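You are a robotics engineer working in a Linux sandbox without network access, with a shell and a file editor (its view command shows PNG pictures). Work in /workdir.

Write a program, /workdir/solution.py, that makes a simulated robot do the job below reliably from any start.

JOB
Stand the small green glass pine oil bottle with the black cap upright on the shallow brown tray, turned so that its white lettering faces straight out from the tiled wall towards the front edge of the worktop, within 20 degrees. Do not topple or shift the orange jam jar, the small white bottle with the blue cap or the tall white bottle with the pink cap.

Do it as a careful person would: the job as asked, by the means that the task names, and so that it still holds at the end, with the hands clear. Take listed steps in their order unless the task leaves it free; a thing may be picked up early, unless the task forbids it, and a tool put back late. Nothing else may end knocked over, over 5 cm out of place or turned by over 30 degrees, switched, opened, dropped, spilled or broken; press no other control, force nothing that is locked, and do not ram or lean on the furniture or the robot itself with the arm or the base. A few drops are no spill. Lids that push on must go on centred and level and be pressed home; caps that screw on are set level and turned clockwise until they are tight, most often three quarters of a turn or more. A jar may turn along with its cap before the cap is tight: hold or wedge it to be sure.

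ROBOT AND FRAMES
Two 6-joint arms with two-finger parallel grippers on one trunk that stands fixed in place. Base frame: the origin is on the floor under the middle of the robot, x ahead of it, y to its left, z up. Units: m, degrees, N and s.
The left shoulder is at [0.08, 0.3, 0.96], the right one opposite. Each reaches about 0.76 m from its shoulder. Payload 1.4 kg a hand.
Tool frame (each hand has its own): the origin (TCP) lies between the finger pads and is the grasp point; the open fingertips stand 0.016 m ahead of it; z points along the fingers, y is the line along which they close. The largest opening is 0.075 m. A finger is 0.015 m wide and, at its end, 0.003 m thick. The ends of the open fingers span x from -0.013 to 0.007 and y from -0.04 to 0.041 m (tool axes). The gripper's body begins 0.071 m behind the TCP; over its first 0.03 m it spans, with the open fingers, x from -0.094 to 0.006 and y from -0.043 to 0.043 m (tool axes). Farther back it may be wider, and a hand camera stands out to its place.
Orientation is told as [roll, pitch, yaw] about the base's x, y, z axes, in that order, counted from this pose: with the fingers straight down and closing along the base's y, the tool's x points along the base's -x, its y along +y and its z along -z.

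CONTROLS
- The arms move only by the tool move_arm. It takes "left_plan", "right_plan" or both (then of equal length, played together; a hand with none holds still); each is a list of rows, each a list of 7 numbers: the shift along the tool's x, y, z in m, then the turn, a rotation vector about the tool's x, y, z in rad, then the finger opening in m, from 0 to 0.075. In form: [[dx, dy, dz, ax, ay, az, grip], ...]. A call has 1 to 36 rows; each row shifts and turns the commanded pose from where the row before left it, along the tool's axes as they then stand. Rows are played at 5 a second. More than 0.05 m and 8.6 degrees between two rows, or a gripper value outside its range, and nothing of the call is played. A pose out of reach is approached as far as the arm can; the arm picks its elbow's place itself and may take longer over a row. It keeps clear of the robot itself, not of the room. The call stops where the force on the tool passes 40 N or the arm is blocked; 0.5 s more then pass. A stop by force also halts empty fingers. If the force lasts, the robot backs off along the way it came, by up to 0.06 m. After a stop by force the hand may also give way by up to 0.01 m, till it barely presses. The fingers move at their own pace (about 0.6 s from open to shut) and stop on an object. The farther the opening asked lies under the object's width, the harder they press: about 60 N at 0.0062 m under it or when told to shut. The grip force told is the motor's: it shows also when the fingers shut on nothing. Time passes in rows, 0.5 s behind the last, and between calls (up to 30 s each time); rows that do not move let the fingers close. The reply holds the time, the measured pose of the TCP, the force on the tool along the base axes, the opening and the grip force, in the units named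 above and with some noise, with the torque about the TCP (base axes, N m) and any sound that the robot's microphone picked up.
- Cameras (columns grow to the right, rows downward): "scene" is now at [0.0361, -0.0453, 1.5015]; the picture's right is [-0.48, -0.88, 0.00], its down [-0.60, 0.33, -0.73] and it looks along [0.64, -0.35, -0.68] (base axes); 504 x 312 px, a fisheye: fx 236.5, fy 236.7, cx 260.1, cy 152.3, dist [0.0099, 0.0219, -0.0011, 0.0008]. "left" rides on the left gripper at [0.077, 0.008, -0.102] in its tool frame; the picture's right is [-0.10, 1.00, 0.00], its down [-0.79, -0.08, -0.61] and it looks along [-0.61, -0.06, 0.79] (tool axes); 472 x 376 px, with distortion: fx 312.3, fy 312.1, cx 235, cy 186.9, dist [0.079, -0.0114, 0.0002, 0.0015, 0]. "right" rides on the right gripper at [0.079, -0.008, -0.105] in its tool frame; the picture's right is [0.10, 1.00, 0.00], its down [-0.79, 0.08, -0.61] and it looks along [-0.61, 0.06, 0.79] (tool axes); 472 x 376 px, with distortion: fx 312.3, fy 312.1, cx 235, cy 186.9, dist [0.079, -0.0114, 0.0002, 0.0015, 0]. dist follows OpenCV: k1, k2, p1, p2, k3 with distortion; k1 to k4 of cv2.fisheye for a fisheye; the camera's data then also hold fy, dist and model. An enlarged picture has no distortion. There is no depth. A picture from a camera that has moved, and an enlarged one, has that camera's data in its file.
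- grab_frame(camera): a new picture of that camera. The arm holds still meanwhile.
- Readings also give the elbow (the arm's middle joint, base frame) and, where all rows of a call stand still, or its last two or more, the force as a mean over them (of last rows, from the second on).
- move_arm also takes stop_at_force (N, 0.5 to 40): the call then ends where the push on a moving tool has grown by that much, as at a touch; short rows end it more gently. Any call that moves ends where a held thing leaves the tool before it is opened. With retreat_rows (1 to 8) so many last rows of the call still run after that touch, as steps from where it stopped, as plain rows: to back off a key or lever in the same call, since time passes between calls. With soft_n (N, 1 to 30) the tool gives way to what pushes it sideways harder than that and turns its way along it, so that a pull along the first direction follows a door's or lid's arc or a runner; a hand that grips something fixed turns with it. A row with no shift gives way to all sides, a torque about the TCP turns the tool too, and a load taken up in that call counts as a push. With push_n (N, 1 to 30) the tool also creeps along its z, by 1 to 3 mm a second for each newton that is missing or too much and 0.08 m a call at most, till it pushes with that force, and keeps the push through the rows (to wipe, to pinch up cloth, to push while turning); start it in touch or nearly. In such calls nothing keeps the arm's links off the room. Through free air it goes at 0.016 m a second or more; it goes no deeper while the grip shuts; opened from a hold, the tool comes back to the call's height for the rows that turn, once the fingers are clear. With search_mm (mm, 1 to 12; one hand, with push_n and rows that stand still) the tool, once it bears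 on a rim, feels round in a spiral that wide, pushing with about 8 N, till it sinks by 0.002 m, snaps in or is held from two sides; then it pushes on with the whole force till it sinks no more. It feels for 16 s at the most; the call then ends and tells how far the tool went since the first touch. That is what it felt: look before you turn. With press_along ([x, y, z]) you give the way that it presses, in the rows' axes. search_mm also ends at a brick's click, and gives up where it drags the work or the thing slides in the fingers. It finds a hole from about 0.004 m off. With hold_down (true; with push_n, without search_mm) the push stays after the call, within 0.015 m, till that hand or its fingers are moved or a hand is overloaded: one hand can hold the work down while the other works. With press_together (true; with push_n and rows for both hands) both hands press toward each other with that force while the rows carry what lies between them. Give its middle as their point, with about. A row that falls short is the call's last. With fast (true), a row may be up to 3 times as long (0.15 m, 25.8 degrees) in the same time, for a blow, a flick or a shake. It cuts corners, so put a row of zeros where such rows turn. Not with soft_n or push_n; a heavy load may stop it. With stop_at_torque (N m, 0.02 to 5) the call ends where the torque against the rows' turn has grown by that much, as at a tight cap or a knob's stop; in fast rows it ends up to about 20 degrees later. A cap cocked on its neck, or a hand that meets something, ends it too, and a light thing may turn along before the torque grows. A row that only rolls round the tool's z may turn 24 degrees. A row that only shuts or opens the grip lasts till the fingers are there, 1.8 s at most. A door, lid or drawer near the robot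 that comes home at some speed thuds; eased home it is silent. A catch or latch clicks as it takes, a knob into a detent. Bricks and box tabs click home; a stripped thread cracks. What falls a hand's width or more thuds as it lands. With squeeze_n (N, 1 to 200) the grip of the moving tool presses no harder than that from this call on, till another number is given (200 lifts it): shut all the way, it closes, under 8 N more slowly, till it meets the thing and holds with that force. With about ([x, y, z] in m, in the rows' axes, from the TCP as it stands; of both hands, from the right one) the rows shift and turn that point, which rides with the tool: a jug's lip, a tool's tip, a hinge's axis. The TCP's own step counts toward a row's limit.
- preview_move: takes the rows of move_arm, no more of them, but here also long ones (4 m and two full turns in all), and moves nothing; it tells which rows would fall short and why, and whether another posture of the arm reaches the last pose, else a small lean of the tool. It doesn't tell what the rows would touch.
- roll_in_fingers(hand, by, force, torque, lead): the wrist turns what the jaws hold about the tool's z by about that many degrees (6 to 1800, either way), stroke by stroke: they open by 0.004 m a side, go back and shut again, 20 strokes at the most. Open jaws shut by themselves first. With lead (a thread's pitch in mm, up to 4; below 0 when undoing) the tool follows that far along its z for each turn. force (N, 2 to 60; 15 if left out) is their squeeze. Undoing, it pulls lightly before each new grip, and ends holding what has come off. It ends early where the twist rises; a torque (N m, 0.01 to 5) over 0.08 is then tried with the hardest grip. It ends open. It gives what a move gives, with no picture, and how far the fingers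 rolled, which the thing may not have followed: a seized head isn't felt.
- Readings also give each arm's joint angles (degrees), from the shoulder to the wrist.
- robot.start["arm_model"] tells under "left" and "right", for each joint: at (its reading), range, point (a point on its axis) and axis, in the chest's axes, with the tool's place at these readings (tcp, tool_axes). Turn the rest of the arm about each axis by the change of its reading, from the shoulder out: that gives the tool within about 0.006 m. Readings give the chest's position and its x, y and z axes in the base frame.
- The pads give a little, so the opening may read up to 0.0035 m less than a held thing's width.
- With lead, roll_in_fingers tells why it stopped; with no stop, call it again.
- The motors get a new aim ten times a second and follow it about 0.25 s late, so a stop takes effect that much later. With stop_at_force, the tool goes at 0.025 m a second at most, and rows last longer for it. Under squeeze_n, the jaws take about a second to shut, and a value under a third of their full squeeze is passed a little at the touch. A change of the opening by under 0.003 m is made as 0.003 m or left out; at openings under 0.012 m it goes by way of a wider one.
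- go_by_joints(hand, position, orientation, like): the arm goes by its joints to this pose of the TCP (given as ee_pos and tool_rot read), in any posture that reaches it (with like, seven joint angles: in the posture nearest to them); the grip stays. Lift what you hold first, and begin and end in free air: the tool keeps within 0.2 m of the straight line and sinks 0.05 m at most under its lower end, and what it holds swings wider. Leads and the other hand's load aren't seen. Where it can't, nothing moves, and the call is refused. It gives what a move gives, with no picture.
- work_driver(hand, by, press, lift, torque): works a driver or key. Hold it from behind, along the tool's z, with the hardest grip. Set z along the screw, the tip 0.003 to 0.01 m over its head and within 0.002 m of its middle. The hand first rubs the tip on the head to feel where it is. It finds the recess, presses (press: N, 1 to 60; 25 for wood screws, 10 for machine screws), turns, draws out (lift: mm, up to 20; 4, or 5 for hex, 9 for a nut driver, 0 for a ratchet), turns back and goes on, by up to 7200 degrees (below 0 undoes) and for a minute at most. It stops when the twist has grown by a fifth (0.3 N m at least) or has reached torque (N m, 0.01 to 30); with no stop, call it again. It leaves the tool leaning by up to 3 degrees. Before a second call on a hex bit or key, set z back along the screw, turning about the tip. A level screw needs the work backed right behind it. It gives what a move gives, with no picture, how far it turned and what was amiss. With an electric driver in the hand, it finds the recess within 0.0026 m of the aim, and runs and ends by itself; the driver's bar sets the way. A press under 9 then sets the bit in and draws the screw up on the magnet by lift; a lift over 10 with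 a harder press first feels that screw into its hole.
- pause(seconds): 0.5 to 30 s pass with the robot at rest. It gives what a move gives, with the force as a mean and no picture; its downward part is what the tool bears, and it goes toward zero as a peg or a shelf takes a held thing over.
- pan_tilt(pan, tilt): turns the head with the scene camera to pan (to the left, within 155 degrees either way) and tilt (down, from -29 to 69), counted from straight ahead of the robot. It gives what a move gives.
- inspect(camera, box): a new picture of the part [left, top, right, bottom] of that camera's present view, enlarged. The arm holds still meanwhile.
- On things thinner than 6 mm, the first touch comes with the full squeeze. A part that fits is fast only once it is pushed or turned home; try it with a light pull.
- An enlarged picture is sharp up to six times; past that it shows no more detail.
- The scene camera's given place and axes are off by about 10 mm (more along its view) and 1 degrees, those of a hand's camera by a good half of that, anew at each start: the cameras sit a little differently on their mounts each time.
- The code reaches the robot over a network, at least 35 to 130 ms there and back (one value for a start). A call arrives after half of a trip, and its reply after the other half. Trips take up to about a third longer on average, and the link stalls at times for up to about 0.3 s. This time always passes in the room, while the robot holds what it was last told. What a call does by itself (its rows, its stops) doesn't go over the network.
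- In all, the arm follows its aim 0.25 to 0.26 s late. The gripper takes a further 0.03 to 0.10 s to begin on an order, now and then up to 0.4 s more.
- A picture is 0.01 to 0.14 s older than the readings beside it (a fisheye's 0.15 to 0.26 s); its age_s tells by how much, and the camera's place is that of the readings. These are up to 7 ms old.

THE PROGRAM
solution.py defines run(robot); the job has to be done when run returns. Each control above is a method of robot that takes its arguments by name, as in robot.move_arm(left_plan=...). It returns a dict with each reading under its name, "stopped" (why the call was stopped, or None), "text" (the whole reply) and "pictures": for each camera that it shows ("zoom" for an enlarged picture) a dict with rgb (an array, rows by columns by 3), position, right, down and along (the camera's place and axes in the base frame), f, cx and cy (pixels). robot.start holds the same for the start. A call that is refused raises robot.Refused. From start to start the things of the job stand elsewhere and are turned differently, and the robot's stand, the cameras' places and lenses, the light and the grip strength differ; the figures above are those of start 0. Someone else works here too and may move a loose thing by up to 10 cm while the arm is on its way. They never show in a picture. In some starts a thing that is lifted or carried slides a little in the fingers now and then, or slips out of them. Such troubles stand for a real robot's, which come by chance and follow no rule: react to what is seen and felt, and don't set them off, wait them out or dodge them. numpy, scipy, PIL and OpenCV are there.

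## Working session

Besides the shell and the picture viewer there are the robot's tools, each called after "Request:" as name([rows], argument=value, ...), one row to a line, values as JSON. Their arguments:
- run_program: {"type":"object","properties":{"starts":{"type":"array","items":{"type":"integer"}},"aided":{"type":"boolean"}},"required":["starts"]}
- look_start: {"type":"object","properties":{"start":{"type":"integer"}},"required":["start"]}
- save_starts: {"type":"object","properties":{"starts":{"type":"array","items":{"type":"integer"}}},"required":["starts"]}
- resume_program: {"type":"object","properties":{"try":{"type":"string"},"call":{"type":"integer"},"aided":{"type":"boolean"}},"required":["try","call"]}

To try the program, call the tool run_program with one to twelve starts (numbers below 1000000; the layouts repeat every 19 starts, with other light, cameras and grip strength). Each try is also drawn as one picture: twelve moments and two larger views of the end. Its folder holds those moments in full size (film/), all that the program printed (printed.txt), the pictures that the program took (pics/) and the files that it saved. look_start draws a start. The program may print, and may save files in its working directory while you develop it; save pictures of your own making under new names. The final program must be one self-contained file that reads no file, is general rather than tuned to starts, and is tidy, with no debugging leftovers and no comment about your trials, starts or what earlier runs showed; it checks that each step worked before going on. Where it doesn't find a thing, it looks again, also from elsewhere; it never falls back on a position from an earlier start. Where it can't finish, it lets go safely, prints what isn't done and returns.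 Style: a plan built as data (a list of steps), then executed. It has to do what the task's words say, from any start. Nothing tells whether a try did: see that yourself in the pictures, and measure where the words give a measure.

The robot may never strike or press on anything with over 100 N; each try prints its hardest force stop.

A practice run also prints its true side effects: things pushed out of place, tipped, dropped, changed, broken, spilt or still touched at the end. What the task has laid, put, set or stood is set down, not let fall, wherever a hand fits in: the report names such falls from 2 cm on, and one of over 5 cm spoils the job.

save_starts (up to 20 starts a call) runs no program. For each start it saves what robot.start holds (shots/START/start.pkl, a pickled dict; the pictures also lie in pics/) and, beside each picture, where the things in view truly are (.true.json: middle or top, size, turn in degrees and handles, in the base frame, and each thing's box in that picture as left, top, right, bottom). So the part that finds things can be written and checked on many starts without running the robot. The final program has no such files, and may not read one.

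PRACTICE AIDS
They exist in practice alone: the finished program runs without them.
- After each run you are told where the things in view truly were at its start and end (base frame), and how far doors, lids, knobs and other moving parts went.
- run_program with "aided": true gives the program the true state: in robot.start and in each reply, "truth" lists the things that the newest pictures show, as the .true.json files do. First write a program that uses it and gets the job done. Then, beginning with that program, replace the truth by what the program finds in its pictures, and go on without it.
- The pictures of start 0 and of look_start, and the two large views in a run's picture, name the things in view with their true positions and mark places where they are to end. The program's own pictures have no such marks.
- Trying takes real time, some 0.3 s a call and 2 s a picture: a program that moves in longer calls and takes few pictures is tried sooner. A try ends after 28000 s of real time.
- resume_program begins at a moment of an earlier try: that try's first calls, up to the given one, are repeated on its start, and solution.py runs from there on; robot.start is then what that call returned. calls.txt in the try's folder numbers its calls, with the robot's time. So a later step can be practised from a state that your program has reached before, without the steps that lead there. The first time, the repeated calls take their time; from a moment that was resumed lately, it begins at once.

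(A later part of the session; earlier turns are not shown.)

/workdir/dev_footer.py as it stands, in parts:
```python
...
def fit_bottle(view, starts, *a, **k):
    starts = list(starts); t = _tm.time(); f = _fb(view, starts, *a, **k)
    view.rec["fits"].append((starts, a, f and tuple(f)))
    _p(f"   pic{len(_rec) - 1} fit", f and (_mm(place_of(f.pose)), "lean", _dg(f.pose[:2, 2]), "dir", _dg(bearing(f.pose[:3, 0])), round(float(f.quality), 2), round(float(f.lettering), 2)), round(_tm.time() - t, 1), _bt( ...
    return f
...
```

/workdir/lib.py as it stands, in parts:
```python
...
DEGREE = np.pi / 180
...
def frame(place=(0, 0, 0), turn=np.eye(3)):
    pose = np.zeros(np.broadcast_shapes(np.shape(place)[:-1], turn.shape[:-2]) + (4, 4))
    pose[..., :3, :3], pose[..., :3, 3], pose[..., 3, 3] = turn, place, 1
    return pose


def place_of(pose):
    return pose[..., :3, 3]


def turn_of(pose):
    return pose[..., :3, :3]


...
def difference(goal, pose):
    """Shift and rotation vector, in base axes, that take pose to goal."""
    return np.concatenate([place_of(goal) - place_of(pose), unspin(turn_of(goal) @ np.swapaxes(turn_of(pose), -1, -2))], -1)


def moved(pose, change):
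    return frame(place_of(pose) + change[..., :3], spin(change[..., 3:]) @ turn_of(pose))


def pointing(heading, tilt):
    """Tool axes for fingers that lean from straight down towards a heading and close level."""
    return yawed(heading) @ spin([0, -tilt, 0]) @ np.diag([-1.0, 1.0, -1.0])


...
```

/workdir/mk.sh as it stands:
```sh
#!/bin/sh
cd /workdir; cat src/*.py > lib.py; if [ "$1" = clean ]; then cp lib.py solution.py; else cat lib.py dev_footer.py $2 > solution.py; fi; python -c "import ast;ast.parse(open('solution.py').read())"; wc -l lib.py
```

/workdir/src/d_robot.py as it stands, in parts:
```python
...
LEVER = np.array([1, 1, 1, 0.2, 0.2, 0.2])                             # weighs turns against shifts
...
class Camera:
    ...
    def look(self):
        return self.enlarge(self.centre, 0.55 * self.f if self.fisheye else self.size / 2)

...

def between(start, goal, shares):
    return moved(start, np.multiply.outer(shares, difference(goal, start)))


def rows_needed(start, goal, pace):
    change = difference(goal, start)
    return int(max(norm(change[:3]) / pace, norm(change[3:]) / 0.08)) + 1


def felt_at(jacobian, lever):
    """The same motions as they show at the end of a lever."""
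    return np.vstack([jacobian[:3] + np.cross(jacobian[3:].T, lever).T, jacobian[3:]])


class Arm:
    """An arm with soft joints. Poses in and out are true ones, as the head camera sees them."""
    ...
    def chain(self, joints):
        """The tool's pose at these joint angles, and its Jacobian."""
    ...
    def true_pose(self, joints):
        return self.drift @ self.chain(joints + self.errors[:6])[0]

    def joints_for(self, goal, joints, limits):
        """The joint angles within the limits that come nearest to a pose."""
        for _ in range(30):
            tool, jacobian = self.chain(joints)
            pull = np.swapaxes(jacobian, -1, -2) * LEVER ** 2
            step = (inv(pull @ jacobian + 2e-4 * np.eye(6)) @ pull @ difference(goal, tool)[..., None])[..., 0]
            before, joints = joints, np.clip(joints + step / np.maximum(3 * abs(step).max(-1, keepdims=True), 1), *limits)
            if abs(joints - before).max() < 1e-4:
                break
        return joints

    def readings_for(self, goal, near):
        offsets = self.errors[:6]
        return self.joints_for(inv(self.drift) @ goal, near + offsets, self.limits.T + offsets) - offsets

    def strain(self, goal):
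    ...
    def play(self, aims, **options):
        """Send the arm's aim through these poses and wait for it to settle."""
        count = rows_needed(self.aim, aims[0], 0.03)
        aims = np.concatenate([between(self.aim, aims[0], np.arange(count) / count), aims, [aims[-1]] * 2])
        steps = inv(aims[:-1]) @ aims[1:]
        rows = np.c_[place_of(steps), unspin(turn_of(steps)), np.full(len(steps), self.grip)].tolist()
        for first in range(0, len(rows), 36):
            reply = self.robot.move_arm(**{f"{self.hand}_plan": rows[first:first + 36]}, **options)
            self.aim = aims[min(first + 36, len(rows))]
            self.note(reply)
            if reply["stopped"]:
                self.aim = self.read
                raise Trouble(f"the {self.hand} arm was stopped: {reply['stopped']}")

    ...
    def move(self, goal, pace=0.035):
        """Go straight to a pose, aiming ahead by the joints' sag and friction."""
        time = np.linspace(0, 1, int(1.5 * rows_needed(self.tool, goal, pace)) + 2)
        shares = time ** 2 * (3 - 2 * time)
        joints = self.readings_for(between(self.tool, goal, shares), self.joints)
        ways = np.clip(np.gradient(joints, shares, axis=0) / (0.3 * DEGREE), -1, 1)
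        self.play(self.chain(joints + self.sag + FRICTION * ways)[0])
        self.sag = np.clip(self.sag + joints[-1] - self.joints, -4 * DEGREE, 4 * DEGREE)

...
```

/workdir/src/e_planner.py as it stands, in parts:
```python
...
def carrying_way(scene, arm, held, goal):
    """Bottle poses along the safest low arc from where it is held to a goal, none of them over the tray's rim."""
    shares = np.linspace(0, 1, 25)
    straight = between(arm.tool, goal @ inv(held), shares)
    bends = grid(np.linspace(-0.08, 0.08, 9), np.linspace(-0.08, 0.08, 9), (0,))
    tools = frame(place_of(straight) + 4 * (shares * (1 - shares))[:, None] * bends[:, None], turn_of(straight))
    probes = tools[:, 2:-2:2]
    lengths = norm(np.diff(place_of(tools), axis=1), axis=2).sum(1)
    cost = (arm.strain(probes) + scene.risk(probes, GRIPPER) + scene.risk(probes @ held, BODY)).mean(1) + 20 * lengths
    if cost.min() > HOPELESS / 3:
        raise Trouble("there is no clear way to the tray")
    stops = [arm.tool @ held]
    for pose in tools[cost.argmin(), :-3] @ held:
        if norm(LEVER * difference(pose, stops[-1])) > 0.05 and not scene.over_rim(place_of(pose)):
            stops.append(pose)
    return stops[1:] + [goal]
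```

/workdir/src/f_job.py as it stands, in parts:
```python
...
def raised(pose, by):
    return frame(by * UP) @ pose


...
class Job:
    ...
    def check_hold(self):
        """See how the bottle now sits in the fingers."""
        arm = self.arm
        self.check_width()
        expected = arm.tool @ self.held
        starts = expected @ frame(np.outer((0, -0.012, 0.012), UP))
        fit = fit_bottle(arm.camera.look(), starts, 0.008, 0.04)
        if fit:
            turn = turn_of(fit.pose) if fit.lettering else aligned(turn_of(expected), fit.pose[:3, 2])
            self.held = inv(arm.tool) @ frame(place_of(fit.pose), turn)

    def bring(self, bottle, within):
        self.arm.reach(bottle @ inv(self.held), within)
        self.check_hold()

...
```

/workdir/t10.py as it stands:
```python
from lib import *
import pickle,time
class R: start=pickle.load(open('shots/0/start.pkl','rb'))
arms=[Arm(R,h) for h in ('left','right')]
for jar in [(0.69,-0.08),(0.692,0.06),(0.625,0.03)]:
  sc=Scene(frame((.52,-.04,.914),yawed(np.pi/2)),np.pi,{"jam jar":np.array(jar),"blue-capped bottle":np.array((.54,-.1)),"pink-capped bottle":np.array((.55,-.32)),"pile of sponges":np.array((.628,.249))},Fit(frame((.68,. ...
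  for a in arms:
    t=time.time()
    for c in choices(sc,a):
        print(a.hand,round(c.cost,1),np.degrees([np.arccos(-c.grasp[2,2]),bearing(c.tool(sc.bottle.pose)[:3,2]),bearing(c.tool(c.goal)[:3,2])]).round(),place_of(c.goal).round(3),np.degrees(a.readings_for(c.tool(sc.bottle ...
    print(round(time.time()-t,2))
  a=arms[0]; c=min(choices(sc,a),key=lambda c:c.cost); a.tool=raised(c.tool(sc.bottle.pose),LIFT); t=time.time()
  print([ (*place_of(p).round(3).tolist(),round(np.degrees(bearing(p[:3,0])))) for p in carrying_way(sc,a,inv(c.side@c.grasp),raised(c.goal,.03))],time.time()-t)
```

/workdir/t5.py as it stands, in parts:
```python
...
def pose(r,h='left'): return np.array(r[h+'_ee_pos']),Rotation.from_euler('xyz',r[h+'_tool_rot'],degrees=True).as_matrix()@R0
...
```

Request:
run_program(starts=[5,18], aided=true)

```text
start 5: the program ran to its end; ended at 112 s after 80 calls; force stops 0; side effects: none; picture: runs/009_start5/film.png
truly, at the start (base frame, m): pine oil bottle middle [0.68, 0.15, 0.959], turned -40.0 degrees; finds tray middle [0.52, -0.04, 0.921], turned -90.0 degrees; ink remover bottle middle [0.54, -0.1, 0.968], turned -90.0 degrees; preserve jar middle [0.683, -0.144, 0.966], turned 75.0 degrees; silk wash bottle middle [0.566, -0.321, 1.005], turned -158.0 degrees; scouring sponge middle [0.628, 0.249, 0.987]; sponge middle [0.625, 0.24, 0.928]; dish cloth middle [0.641, 0.249, 0.953], its own corners [[0.64, 0.297, 0.946], [0.634, 0.291, 0.947], [0.569, 0.276, 0.941], [0.585, 0.281, 0.95]], 38% lying open
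truly, at the end (base frame, m): pine oil bottle middle [0.68, 0.15, 0.959], turned -40.0 degrees; finds tray middle [0.52, -0.04, 0.921], turned -90.0 degrees; ink remover bottle middle [0.54, -0.1, 0.968], turned -90.0 degrees; preserve jar middle [0.683, -0.144, 0.966], turned 75.0 degrees; silk wash bottle middle [0.566, -0.321, 1.005], turned -158.0 degrees; scouring sponge middle [0.628, 0.249, 0.987]; sponge middle [0.625, 0.24, 0.928]; room light switch middle [0.245, -0.79, 1.174], turned to 10.0 degrees (shut -10.0, open 10.0); dish cloth middle [0.641, 0.249, 0.953], its own corners [[0.64, 0.297, 0.946], [0.634, 0.291, 0.947], [0.569, 0.276, 0.941], [0.585, 0.281, 0.95]], 38% lying open; lid middle [0.68, 0.15, 0.997], turned -40.0 degrees; second filling valve middle [0.408, -0.672, 1.368], turned to -0.0 degrees (shut 0.0, open 90.0)
truly, parts that move: tap spout turns from -37 (shut) to 20 (open) degrees: -37 at the start, -37 to -37 on the way, -37 at the end; cold tap turns from 0 (shut) to 90 (open) degrees: 0 at the start, 0 to 0 on the way, 0 at the end; hot tap turns from 0 (shut) to 90 (open) degrees: -0 at the start, -0 to -0 on the way, -0 at the end; room light switch turns from -10 (shut) to 10 (open) degrees: 10 at the start, 10 to 10 on the way, 10 at the end; second filling valve turns from 0 (shut) to 90 (open) degrees: -0 at the start, -0 to -0 on the way, -0 at the end
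Could not check the hand camera: row 5 steps farther than a row can; nothing moved.
Could not check the hand camera: row 4 steps farther than a row can; nothing moved.
While getting clear: row 8 steps farther than a row can; nothing moved.
Could not sight the tray: the hand camera doesn't find the tray.
Could not sight the tray: row 5 steps farther than a row can; nothing moved.
Could not sight the tray: row 4 steps farther than a row can; nothing moved.
Could not sight the tray: row 5 steps farther than a row can; nothing moved.
While getting clear: row 4 steps farther than a row can; nothing moved.
Not done: the bottle is not on the tray; the bottle is not facing out from the wall.

start 18: the program ran to its end; ended at 121 s after 81 calls; force stops 0; side effects: none; picture: runs/009_start18/film.png
truly, at the start (base frame, m): pine oil bottle middle [0.68, 0.15, 0.959], turned -40.0 degrees; finds tray middle [0.52, -0.04, 0.921], turned -90.0 degrees; ink remover bottle middle [0.54, -0.1, 0.968], turned -90.0 degrees; preserve jar middle [0.692, 0.06, 0.966], turned -93.0 degrees; silk wash bottle middle [0.575, -0.257, 1.005], turned -127.0 degrees; scouring sponge middle [0.628, 0.249, 0.987]; sponge middle [0.625, 0.24, 0.928]; dish cloth middle [0.641, 0.249, 0.953], its own corners [[0.64, 0.297, 0.946], [0.634, 0.291, 0.947], [0.569, 0.276, 0.941], [0.585, 0.281, 0.95]], 38% lying open; room light switch middle [0.245, -0.79, 1.174], turned to 10.0 degrees (shut -10.0, open 10.0); lid middle [0.68, 0.15, 0.997], turned -40.0 degrees; second filling valve middle [0.408, -0.672, 1.368], turned to -0.0 degrees (shut 0.0, open 90.0)
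truly, at the end (base frame, m): pine oil bottle middle [0.529, -0.019, 0.963], turned -89.0 degrees; finds tray middle [0.52, -0.04, 0.921], turned -90.0 degrees; ink remover bottle middle [0.54, -0.1, 0.968], turned -90.0 degrees; preserve jar middle [0.692, 0.06, 0.966], turned -93.0 degrees; silk wash bottle middle [0.575, -0.257, 1.005], turned -127.0 degrees; scouring sponge middle [0.63, 0.249, 0.987]; sponge middle [0.626, 0.24, 0.928]; dish cloth middle [0.641, 0.25, 0.953], its own corners [[0.64, 0.297, 0.945], [0.635, 0.291, 0.947], [0.569, 0.276, 0.941], [0.585, 0.281, 0.95]], 38% lying open; room light switch middle [0.245, -0.79, 1.174], turned to 10.0 degrees (shut -10.0, open 10.0); lid middle [0.529, -0.019, 1.001], turned -89.0 degrees; tap spout middle [0.731, 0.436, 1.105], turned to -37.0 degrees (shut -37.0, open 20.0); second filling valve middle [0.408, -0.672, 1.368], turned to -0.0 degrees (shut 0.0, open 90.0)
truly, parts that move: room light switch turns from -10 (shut) to 10 (open) degrees: 10 at the start, 10 to 10 on the way, 10 at the end; second filling valve turns from 0 (shut) to 90 (open) degrees: -0 at the start, -0 to -0 on the way, -0 at the end; tap spout turns from -37 (shut) to 20 (open) degrees: -37 at the start, -37 to -37 on the way, -37 at the end; cold tap turns from 0 (shut) to 90 (open) degrees: 0 at the start, 0 to 0 on the way, 0 at the end; hot tap turns from 0 (shut) to 90 (open) degrees: -0 at the start, -0 to -0 on the way, -0 at the end
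Could not check the hand camera: row 5 steps farther than a row can; nothing moved.
Could not check the hand camera: row 4 steps farther than a row can; nothing moved.
While getting clear: row 8 steps farther than a row can; nothing moved.
Done: the bottle stands on the tray with its lettering facing out from the wall.
```

```bash
cd /workdir && cut -c1-230 runs/009_start18/log.txt | sed -n '1,200p'; grep -n "" lib.py | sed -n '1,12p' | head -3; wc -l src/*
```

```text
== survey () #0
   pic2 fit ([677, 149, 892], 'lean', [-0.2, 0.6], 'dir', -130.0, 0.62, 0.85) 0.1 B [680, 150, 959] yaw -40.0 tilt 0
   tray [510, -43, 903] 90.4 facing 180.5 {'blue': [528, -102], 'pile': [612, 239], 'jam ': [690, 57], 'pink': [553, -252]} bottle [666, 146, 903] ['the bottle is not on the tray', 'the bottle is not facing out from the wall']
== choose a hand () #5
   choice 14.3 left tilt 50.0 head -5.0 -54.5 goal [510, -23, 907] -179.5 elbow 53.8 0.4
== check the hand camera () #5
   #6 t4.1 mv [306, 303, 1033] err [0, 0, -100] [0.0, 0.0, 0.0] sag [0.0, 0.0, 0.0, 0.0, 0.0, 0.0] w 0.0749 B [680, 150, 959] yaw -40.0 tilt 0
   mount [0, 0, 0]
== recover () #6
   #8 t8.5 mv [347, 235, 1074] err [67, -14, 6] [-3.3, -15.5, -0.2] sag [0.0, -0.2, -0.0, 0.1, 0.2, 0.2] w 0.0659 B [680, 150, 959] yaw -40.0 tilt 0
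   #9 t10.5 mv [428, 220, 1176] err [81, -15, 43] [-4.3, -21.5, 0.1] sag [0.2, -0.6, 0.6, -0.2, 0.3, 0.2] w 0.0659 B [680, 150, 959] yaw -40.0 tilt 0
   #10 t14.5 mv [505, 302, 1198] err [199, 0, 65] [0.3, -47.2, 0.1] sag [-0.1, 0.1, -0.6, 0.5, 0.0, -0.1] w 0.0659 B [680, 150, 959] yaw -40.0 tilt 0
   #11 t19.1 mv [331, 303, 1033] err [24, 1, 0] [0.2, -5.9, 0.1] sag [0.0, 0.2, -0.1, 0.1, -0.1, -0.1] w 0.0659 B [680, 150, 959] yaw -40.0 tilt 0
== survey () #11
   pic6 fit ([676, 149, 893], 'lean', [0.1, 0.7], 'dir', -130.0, 0.63, 0.86) 0.1 B [680, 150, 959] yaw -40.0 tilt 0
   tray [510, -43, 903] 90.4 facing 180.5 {'blue': [528, -102], 'pile': [612, 239], 'jam ': [690, 57], 'pink': [553, -252]} bottle [666, 146, 903] ['the bottle is not on the tray', 'the bottle is not facing out from the wall']
== choose a hand () #16
   choice 14.2 left tilt 50.0 head -5.0 -54.5 goal [510, -23, 907] -179.5 elbow 53.8 0.4
== check the hand camera () #16
   #17 t23.2 mv [331, 304, 1033] err [0, 0, -100] [0.0, 0.0, 0.0] sag [0.0, 0.2, -0.1, 0.1, -0.1, -0.1] w 0.0749 B [680, 150, 959] yaw -40.0 tilt 0
   mount [0, 0, 0]
== recover () #17
   #19 t27.4 mv [312, 297, 1072] err [41, -1, 4] [-0.3, -9.7, -0.1] sag [0.0, 0.1, -0.0, 0.1, 0.1, -0.1] w 0.0659 B [680, 150, 959] yaw -40.0 tilt 0
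   #20 t29.4 mv [388, 295, 1165] err [76, -1, 32] [-0.3, -18.9, -0.0] sag [0.0, -0.4, 0.3, 0.1, 0.1, -0.0] w 0.0659 B [680, 150, 959] yaw -40.0 tilt 0
   #20 t29.4 mv [388, 295, 1165] err [81, -7, 32] [-0.4, -34.5, -0.3] sag [0.0, -0.4, 0.3, 0.1, 0.1, -0.0] w 0.0659 B [680, 150, 959] yaw -40.0 tilt 0
== survey () #20
   pic10 fit ([676, 149, 892], 'lean', [0.2, 0.7], 'dir', -130.0, 0.61, 0.85) 0.1 B [680, 150, 959] yaw -40.0 tilt 0
   tray [510, -43, 903] 90.4 facing 180.5 {'blue': [528, -102], 'pile': [612, 239], 'jam ': [690, 58], 'pink': [553, -252]} bottle [666, 146, 903] ['the bottle is not on the tray', 'the bottle is not facing out from the wall']
== choose a hand () #25
   choice 15.1 left tilt 50.0 head -5.0 -54.5 goal [510, -23, 907] -179.5 elbow 53.9 0.3
== check the hand camera () #25
   #27 t37.2 mv [406, 131, 1133] err [-2, 1, 0] [0.1, 0.1, -0.1] sag [0.1, 0.0, 0.0, -0.1, 0.2, 0.1] w 0.0749 B [680, 150, 959] yaw -40.0 tilt 0
   mount [7, 4, -6]
== sight the tray () #28
   #29 t42.2 mv [390, 58, 1142] err [19, -14, 10] [-3.3, -5.1, 0.3] sag [-0.1, 0.1, -0.2, 0.1, -0.3, -0.2] w 0.0749 B [680, 150, 959] yaw -40.0 tilt 0
   #30 t44.2 mv [390, 58, 1143] err [19, -14, 10] [-3.6, -4.7, 0.0] sag [-0.0, -0.2, 0.3, -0.2, -0.1, -0.2] w 0.0749 B [680, 150, 959] yaw -40.0 tilt 0
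   learn [-13, 2, -22] [1.2, 0.5, -1.4] left ([1, 0, -1], [-0.5, -0.9, -0.4]) dq [0.7, 0.7, 0.8, 0.5, 0.3, -0.6] [-2, 0, -3] q 0.57
== choose the grasp () #31
   choice 15.1 left tilt 50.0 head -5.0 -54.5 goal [510, -23, 907] -179.5 elbow 49.5 0.3
== hover before the bottle (0.15, 0.04) #31
   #32 t49.4 mv [521, 159, 1133] err [1, 0, 0] [-0.1, -0.1, -0.2] sag [0.1, -0.3, 0.4, -0.0, 0.1, -0.1] w 0.0659 B [680, 150, 959] yaw -40.0 tilt 0
   #33 t52.2 mv [518, 159, 977] err [-3, 0, -1] [0.1, 0.1, -0.1] sag [-0.0, 0.2, -0.4, 0.2, 0.1, -0.0] w 0.0659 B [680, 150, 959] yaw -40.0 tilt 0
   pic14 fit ([674, 145, 900], 'lean', [-1.6, 1.3], 'dir', -132.0, 0.57, 0.84) 0.3 B [680, 150, 959] yaw -40.0 tilt 0
   learn [-8, 1, 2] [1.3, 1.6, -0.0] left ([-3, 0, 0], [0.7, 1.7, -0.5]) dq [0.8, 0.6, 1.0, 0.2, 1.0, -0.7] [-6, -5, -1] q 0.57
== close in (0.085, 0.02) #34
   #35 t55.2 mv [587, 154, 960] err [0, 0, 2] [0.1, -0.0, -0.1] sag [-0.0, 0.3, -0.2, -0.0, 0.2, 0.1] w 0.0659 B [680, 150, 959] yaw -40.0 tilt 0
   pic15 fit ([668, 144, 901], 'lean', [-3.1, 1.1], 'dir', -132.0, 0.52, 0.79) 0.2 B [680, 150, 959] yaw -40.0 tilt 0
   learn [-2, 2, 1] [1.1, 3.1, -0.0] left ([-2, 1, 0], [0.9, 3.1, 0.1]) dq [0.6, 0.4, 1.2, 0.3, 0.8, -1.0] [-6, -7, 0] q 0.52
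== line up (0.045, 0.005) #36
   #37 t57.7 mv [626, 149, 943] err [1, 0, 0] [-0.1, -0.2, 0.1] sag [0.0, 0.2, -0.2, 0.3, 0.2, 0.1] w 0.0659 B [680, 150, 959] yaw -40.0 tilt 0
   pic16 fit ([668, 144, 903], 'lean', [-2.7, 0.9], 'dir', -130.0, 0.56, 0.69) 0.3 B [680, 150, 959] yaw -40.0 tilt 0
   learn [-2, 2, 0] [0.9, 2.7, -0.0] left ([-2, 1, 0], [0.8, 2.7, 0.2]) dq [0.4, 0.5, 1.2, 0.3, 0.6, -1.2] [-6, -8, 0] q 0.56
== bring the fingers round the bottle () #38
   #39 t60.9 mv [670, 144, 939] err [0, -1, 1] [0.1, -0.0, -0.0] sag [-0.1, 0.2, -0.1, 0.2, 0.0, 0.0] w 0.0659 B [680, 150, 959] yaw -40.0 tilt 0
   pic17 fit ([667, 145, 903], 'lean', [-3.7, 0.9], 'dir', -131.9, 0.5, 0.71) 0.3 B [680, 150, 959] yaw -40.0 tilt 0
   learn [-2, 2, 0] [0.9, 3.7, -0.0] left ([-2, 1, 0], [0.8, 3.6, 0.1]) dq [0.4, 0.5, 1.2, 0.4, 0.4, -1.4] [-5, -8, 0] q 0.5
== grip () #40
   pic18 fit ([670, 145, 902], 'lean', [-2.1, -0.3], 'dir', -130.0, 0.43, 0.75) 0.4 B [680, 149, 959] yaw -40.0 tilt 0
   held tcp [1, 1, 37] turn [-0.3, 2.6, -0.3] foot -1 w 0.0359
== lift () #43
   #44 t68.2 mv [663, 148, 965] err [-3, 2, -9] [0.5, 1.3, 0.1] sag [-0.1, 0.2, -1.3, 0.0, -0.1, 0.1] w 0.0359 B [672, 153, 984] yaw -40.0 tilt 3
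   #45 t69.8 mv [666, 146, 961] err [0, 0, -12] [0.3, 1.4, -0.0] sag [-0.1, -1.8, 0.6, -1.4, -0.1, 0.1] w 0.0359 B [675, 151, 979] yaw -40.0 tilt 4
   #46 t71.4 mv [665, 147, 977] err [-1, 0, 3] [-0.1, -0.3, 0.0] sag [-0.1, -0.6, -1.3, -0.5, -0.1, 0.0] w 0.0359 B [673, 152, 995] yaw -40.0 tilt 2
   pic19 fit ([660, 146, 941], 'lean', [-2.0, 1.2], 'dir', -132.0, 0.46, 0.73) 0.4 B [673, 152, 995] yaw -40.0 tilt 2
   held tcp [6, 1, 36] turn [0.6, 4.4, 1.7] foot 37 w 0.0359
== carry the bottle over the tray and turn it () #47
   #48 t74.2 mv [622, 118, 977] err [2, 2, 1] [-0.3, 0.1, 0.2] sag [0.2, -1.0, -0.2, -1.1, 0.2, -0.2] w 0.0359 B [632, 126, 996] yaw -46.0 tilt 2
   pic20 fit ([618, 117, 942], 'lean', [-2.9, 1.5], 'dir', -135.7, 0.46, 0.79) 0.4 B [632, 126, 996] yaw -46.0 tilt 2
   held tcp [5, 1, 35] turn [0.4, 5.7, -0.3] foot 38 w 0.0359
   #50 t76.9 mv [581, 88, 976] err [0, -1, 1] [-0.1, -0.3, -0.2] sag [0.1, -0.7, -0.7, -0.6, 0.3, -0.0] w 0.0359 B [592, 96, 994] yaw -54.0 tilt 3
   pic21 fit ([576, 89, 940], 'lean', [-1.4, 0.8], 'dir', -142.1, 0.5, 0.83) 0.5 B [592, 96, 994] yaw -54.0 tilt 3
   held tcp [6, 0, 35] turn [0.3, 5.3, -2.3] foot 37 w 0.0359
   #52 t80.7 mv [506, 2, 973] err [0, 1, 0] [0.3, 0.0, -0.0] sag [0.2, -0.7, -0.6, -1.0, 0.2, 0.2] w 0.0359 B [519, 10, 992] yaw -79.0 tilt 4
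   pic22 fit ([501, 7, 938], 'lean', [0.4, -0.5], 'dir', -163.6, 0.51, 0.75) 0.4 B [519, 10, 992] yaw -79.0 tilt 4
   held tcp [7, -1, 35] turn [0.4, 4.3, -6.3] foot 31 w 0.0359
   #54 t83.8 mv [515, -29, 977] err [2, 0, 6] [-0.2, -0.8, 0.7] sag [0.1, -0.1, -0.6, -0.5, -0.5, -0.2] w 0.0359 B [528, -19, 997] yaw -94.0 tilt 4
   pic23 fit ([512, -23, 942], 'lean', [-0.5, -0.6], 'dir', 175.2, 0.51, 0.67) 0.4 B [528, -19, 997] yaw -94.0 tilt 4
   held tcp [6, 0, 35] turn [0.0, 3.4, -0.3] foot 35 w 0.0359
== lower () #55
   #56 t86.3 mv [512, -29, 951] err [-1, -1, -5] [0.4, 0.6, -0.7] sag [0.1, -0.8, -0.2, -1.1, -0.1, 0.3] w 0.0359 B [526, -20, 970] yaw -90.0 tilt 4
   #57 t87.9 mv [513, -27, 953] err [0, 1, -3] [0.1, 0.5, 0.3] sag [0.2, -1.2, -0.0, -1.3, -0.1, 0.1] w 0.0359 B [526, -19, 972] yaw -89.0 tilt 3
   pic24 fit ([509, -23, 918], 'lean', [0.3, 0.4], 'dir', -179.2, 0.48, 0.7) 0.4 B [526, -19, 972] yaw -89.0 tilt 3
   held tcp [6, 0, 35] turn [0.2, 4.0, -0.3] foot 11 w 0.0359
== set the bottle down () #58
   #59 t90.4 mv [513, -28, 949] err [-1, -1, -1] [-0.1, -0.2, -0.1] sag [0.0, -0.9, -0.7, -0.7, -0.1, 0.0] w 0.0359 B [526, -19, 967] yaw -89.0 tilt 3
   #60 t92.3 mv [513, -28, 946] err [1, 0, 1] [-0.1, -0.2, -0.0] sag [0.1, -0.8, -0.6, -0.6, -0.1, 0.1] w 0.0359 B [527, -20, 965] yaw -89.0 tilt 3
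   #61 t94.3 mv [513, -29, 945] err [0, 0, 3] [-0.0, -0.1, -0.0] sag [0.0, -0.7, -0.2, -1.1, -0.1, 0.1] w 0.0359 B [527, -20, 964] yaw -89.0 tilt 3
   #62 t96.3 mv [515, -30, 944] err [2, -1, 3] [-0.4, -0.6, 0.0] sag [0.0, -0.6, -0.2, -0.4, -0.1, 0.0] w 0.0359 B [529, -21, 963] yaw -89.0 tilt 2
== let go () #62
== withdraw () #63
   #64 t100.9 mv [482, 18, 984] err [1, -2, 6] [-0.5, -0.8, 0.0] sag [-0.1, -0.2, 0.0, 0.0, -0.2, -0.2] w 0.0659 B [529, -19, 963] yaw -89.0 tilt 0
   #65 t103.7 mv [481, 18, 1136] err [-1, 0, 3] [-0.3, -0.4, -0.1] sag [-0.1, 0.4, -0.5, 0.5, 0.1, -0.1] w 0.0659 B [529, -19, 963] yaw -89.0 tilt 0
   #66 t109.9 mv [502, 300, 1176] err [210, 0, 43] [0.2, -45.5, -0.2] sag [-0.0, -0.7, 0.2, -0.2, 0.0, -0.2] w 0.0659 B [529, -19, 963] yaw -89.0 tilt 0
   #67 t114.3 mv [316, 299, 1028] err [23, 0, 0] [0.0, -6.7, -0.2] sag [-0.1, 0.3, -0.1, 0.0, 0.0, -0.0] w 0.0659 B [529, -19, 963] yaw -89.0 tilt 0
== survey () #67
   pic31 fit ([527, -16, 893], 'lean', [2.3, 0.0], 'dir', 180.0, 0.5, 0.88) 0.1 B [529, -19, 963] yaw -89.0 tilt 0
   tray [508, -38, 902] 90.3 facing 180.0 {'pink': [551, -248], 'blue': [526, -96], 'pile': [611, 242], 'jam ': [689, 64]} bottle [516, -17, 906] []
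END 120.0 78 312 B [529, -19, 963] yaw -89.0 tilt 0
1:"""Stand the pine oil bottle upright on the tray with its lettering facing out from the wall.
2:
3:The head camera finds the tray, the bottle and their neighbours. The hand camera then ties the
  101 src/a_geometry.py
   52 src/b_things.py
  260 src/c_vision.py
  181 src/d_robot.py
  123 src/e_planner.py
  287 src/f_job.py
 1004 total
```

```bash
cd /workdir && python - <<'EOF'
s=open('src/d_robot.py').read()
old=s[s.index('    def joints_for('):s.index('    def readings_for(')]
new='''    def joints_for(self, goal, joints, limits):
        """The joint angles within the limits that come nearest to a pose."""
        low, high = limits
        for _ in range(40):
            tool, jacobian = self.chain(joints)
            pull = np.swapaxes(jacobian, -1, -2) * LEVER ** 2
            urge = (pull @ difference(goal, tool)[..., None])[..., 0]
            pinned = np.where(urge > 0, joints >= high, joints <= low)
            step = (inv(pull @ jacobian + np.eye(6) * np.where(pinned, 1e3, 2e-4)[..., None]) @ urge[..., None])[..., 0]
            before, joints = joints, np.clip(joints + step / np.maximum(3 * abs(step).max(-1, keepdims=True), 1), low, high)
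            if abs(joints - before).max() < 1e-4:
                break
        return joints

'''
s=s.replace(old,new)
old=s[s.index('        count = rows_needed(self.aim, aims[0], 0.03)'):s.index('        steps = inv(aims')]
new='''        corners = [self.aim, *aims, aims[-1], aims[-1]]
        aims = np.concatenate([[self.aim], *(between(a, b, shares(a, b, 0.045)[1:]) for a, b in zip(corners, corners[1:]))])
'''
s=s.replace(old,new)
old=s[s.index('def between('):s.index('def felt_at')]
new='''def between(start, goal, parts):
    return moved(start, np.multiply.outer(parts, difference(goal, start)))


def shares(start, goal, pace):
    """Even parts of a move, from 0 to 1, such that no step shifts by more than pace or turns by three times that."""
    change = difference(goal, start)
    return np.linspace(0, 1, int(max(norm(change[:3]), norm(change[3:]) / 3) / pace) + 2)


'''
s=s.replace(old,new)
old=s[s.index('        time = np.linspace(0, 1, int(1.5'):s.index('        self.play(self.chain(joints + self.sag')]
new='''        time = shares(self.tool, goal, pace / 1.5)
        eased = time ** 2 * (3 - 2 * time)
        joints = self.readings_for(between(self.tool, goal, eased), self.joints)
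        ways = np.clip(np.gradient(joints, eased, axis=0) / (0.3 * DEGREE), -1, 1)
'''
s=s.replace(old,new)
open('src/d_robot.py','w').write(s)
s=open('src/e_planner.py').read()
s=s.replace('''    shares = np.linspace(0, 1, 25)
    straight = between(arm.tool, goal @ inv(held), shares)''','''    parts = np.linspace(0, 1, 25)
    straight = between(arm.tool, goal @ inv(held), parts)''').replace("(shares * (1 - shares))","(parts * (1 - parts))")
open('src/e_planner.py','w').write(s)
s=open('src/f_job.py').read()
old=s[s.index('        fit = fit_bottle(arm.camera.look(), starts, 0.008, 0.04)'):s.index('    def bring(')]
new='''        view = arm.camera.look()
        fit, free = (fit_bottle(view, starts, 0.008, lean) for lean in (0.004, 0.12))
        if fit:
            turned = fit.lettering and abs(difference(fit.pose, expected)[3:] @ expected[:3, 2]) > 8 * DEGREE
            self.held = inv(arm.tool) @ frame(place_of(fit.pose), turn_of(fit.pose if turned else expected))

'''
s=s.replace(old,new)
open('src/f_job.py','w').write(s)
EOF
./mk.sh; cat >> t10.py <<'EOF'
a=Arm(R,'left')
for g in (raised(a.tool,.11),raised(frame((.68,.15,.95),pointing(0,.96)),.19)):
    q=a.readings_for(g,a.joints); print(np.degrees(q).round(),difference(a.true_pose(q),g).round(3))
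EOF
python t10.py | tail -8
```

```text
1009 lib.py
left 8.4 [ 50.   0. -50.] [ 0.52  -0.02   0.918] [ 16.  56.  40.  35. 102.  10.]
left 8.1 [ 55.   0. -50.] [ 0.52  -0.02   0.918] [ 16.  50.  54.  22. 103.  10.]
left 10.9 [ 60.   0. -50.] [ 0.52  -0.02   0.918] [ 17.  46.  63.  12. 104.   9.]
0.48
0.07
[(0.631, 0.144, 0.948, -138), (0.591, 0.129, 0.948, -147), (0.553, 0.098, 0.948, -157), (0.52, -0.02, 0.948, 180)] 0.1091306209564209
[ 0. -7. 86. 82. 90. -0.] [ 0.007  0.    -0.054  0.    -0.339 -0.002]
[ 16.  48.  22.  47. 103.   8.] [-0.018  0.006 -0.015 -0.022 -0.14  -0.02 ]
```

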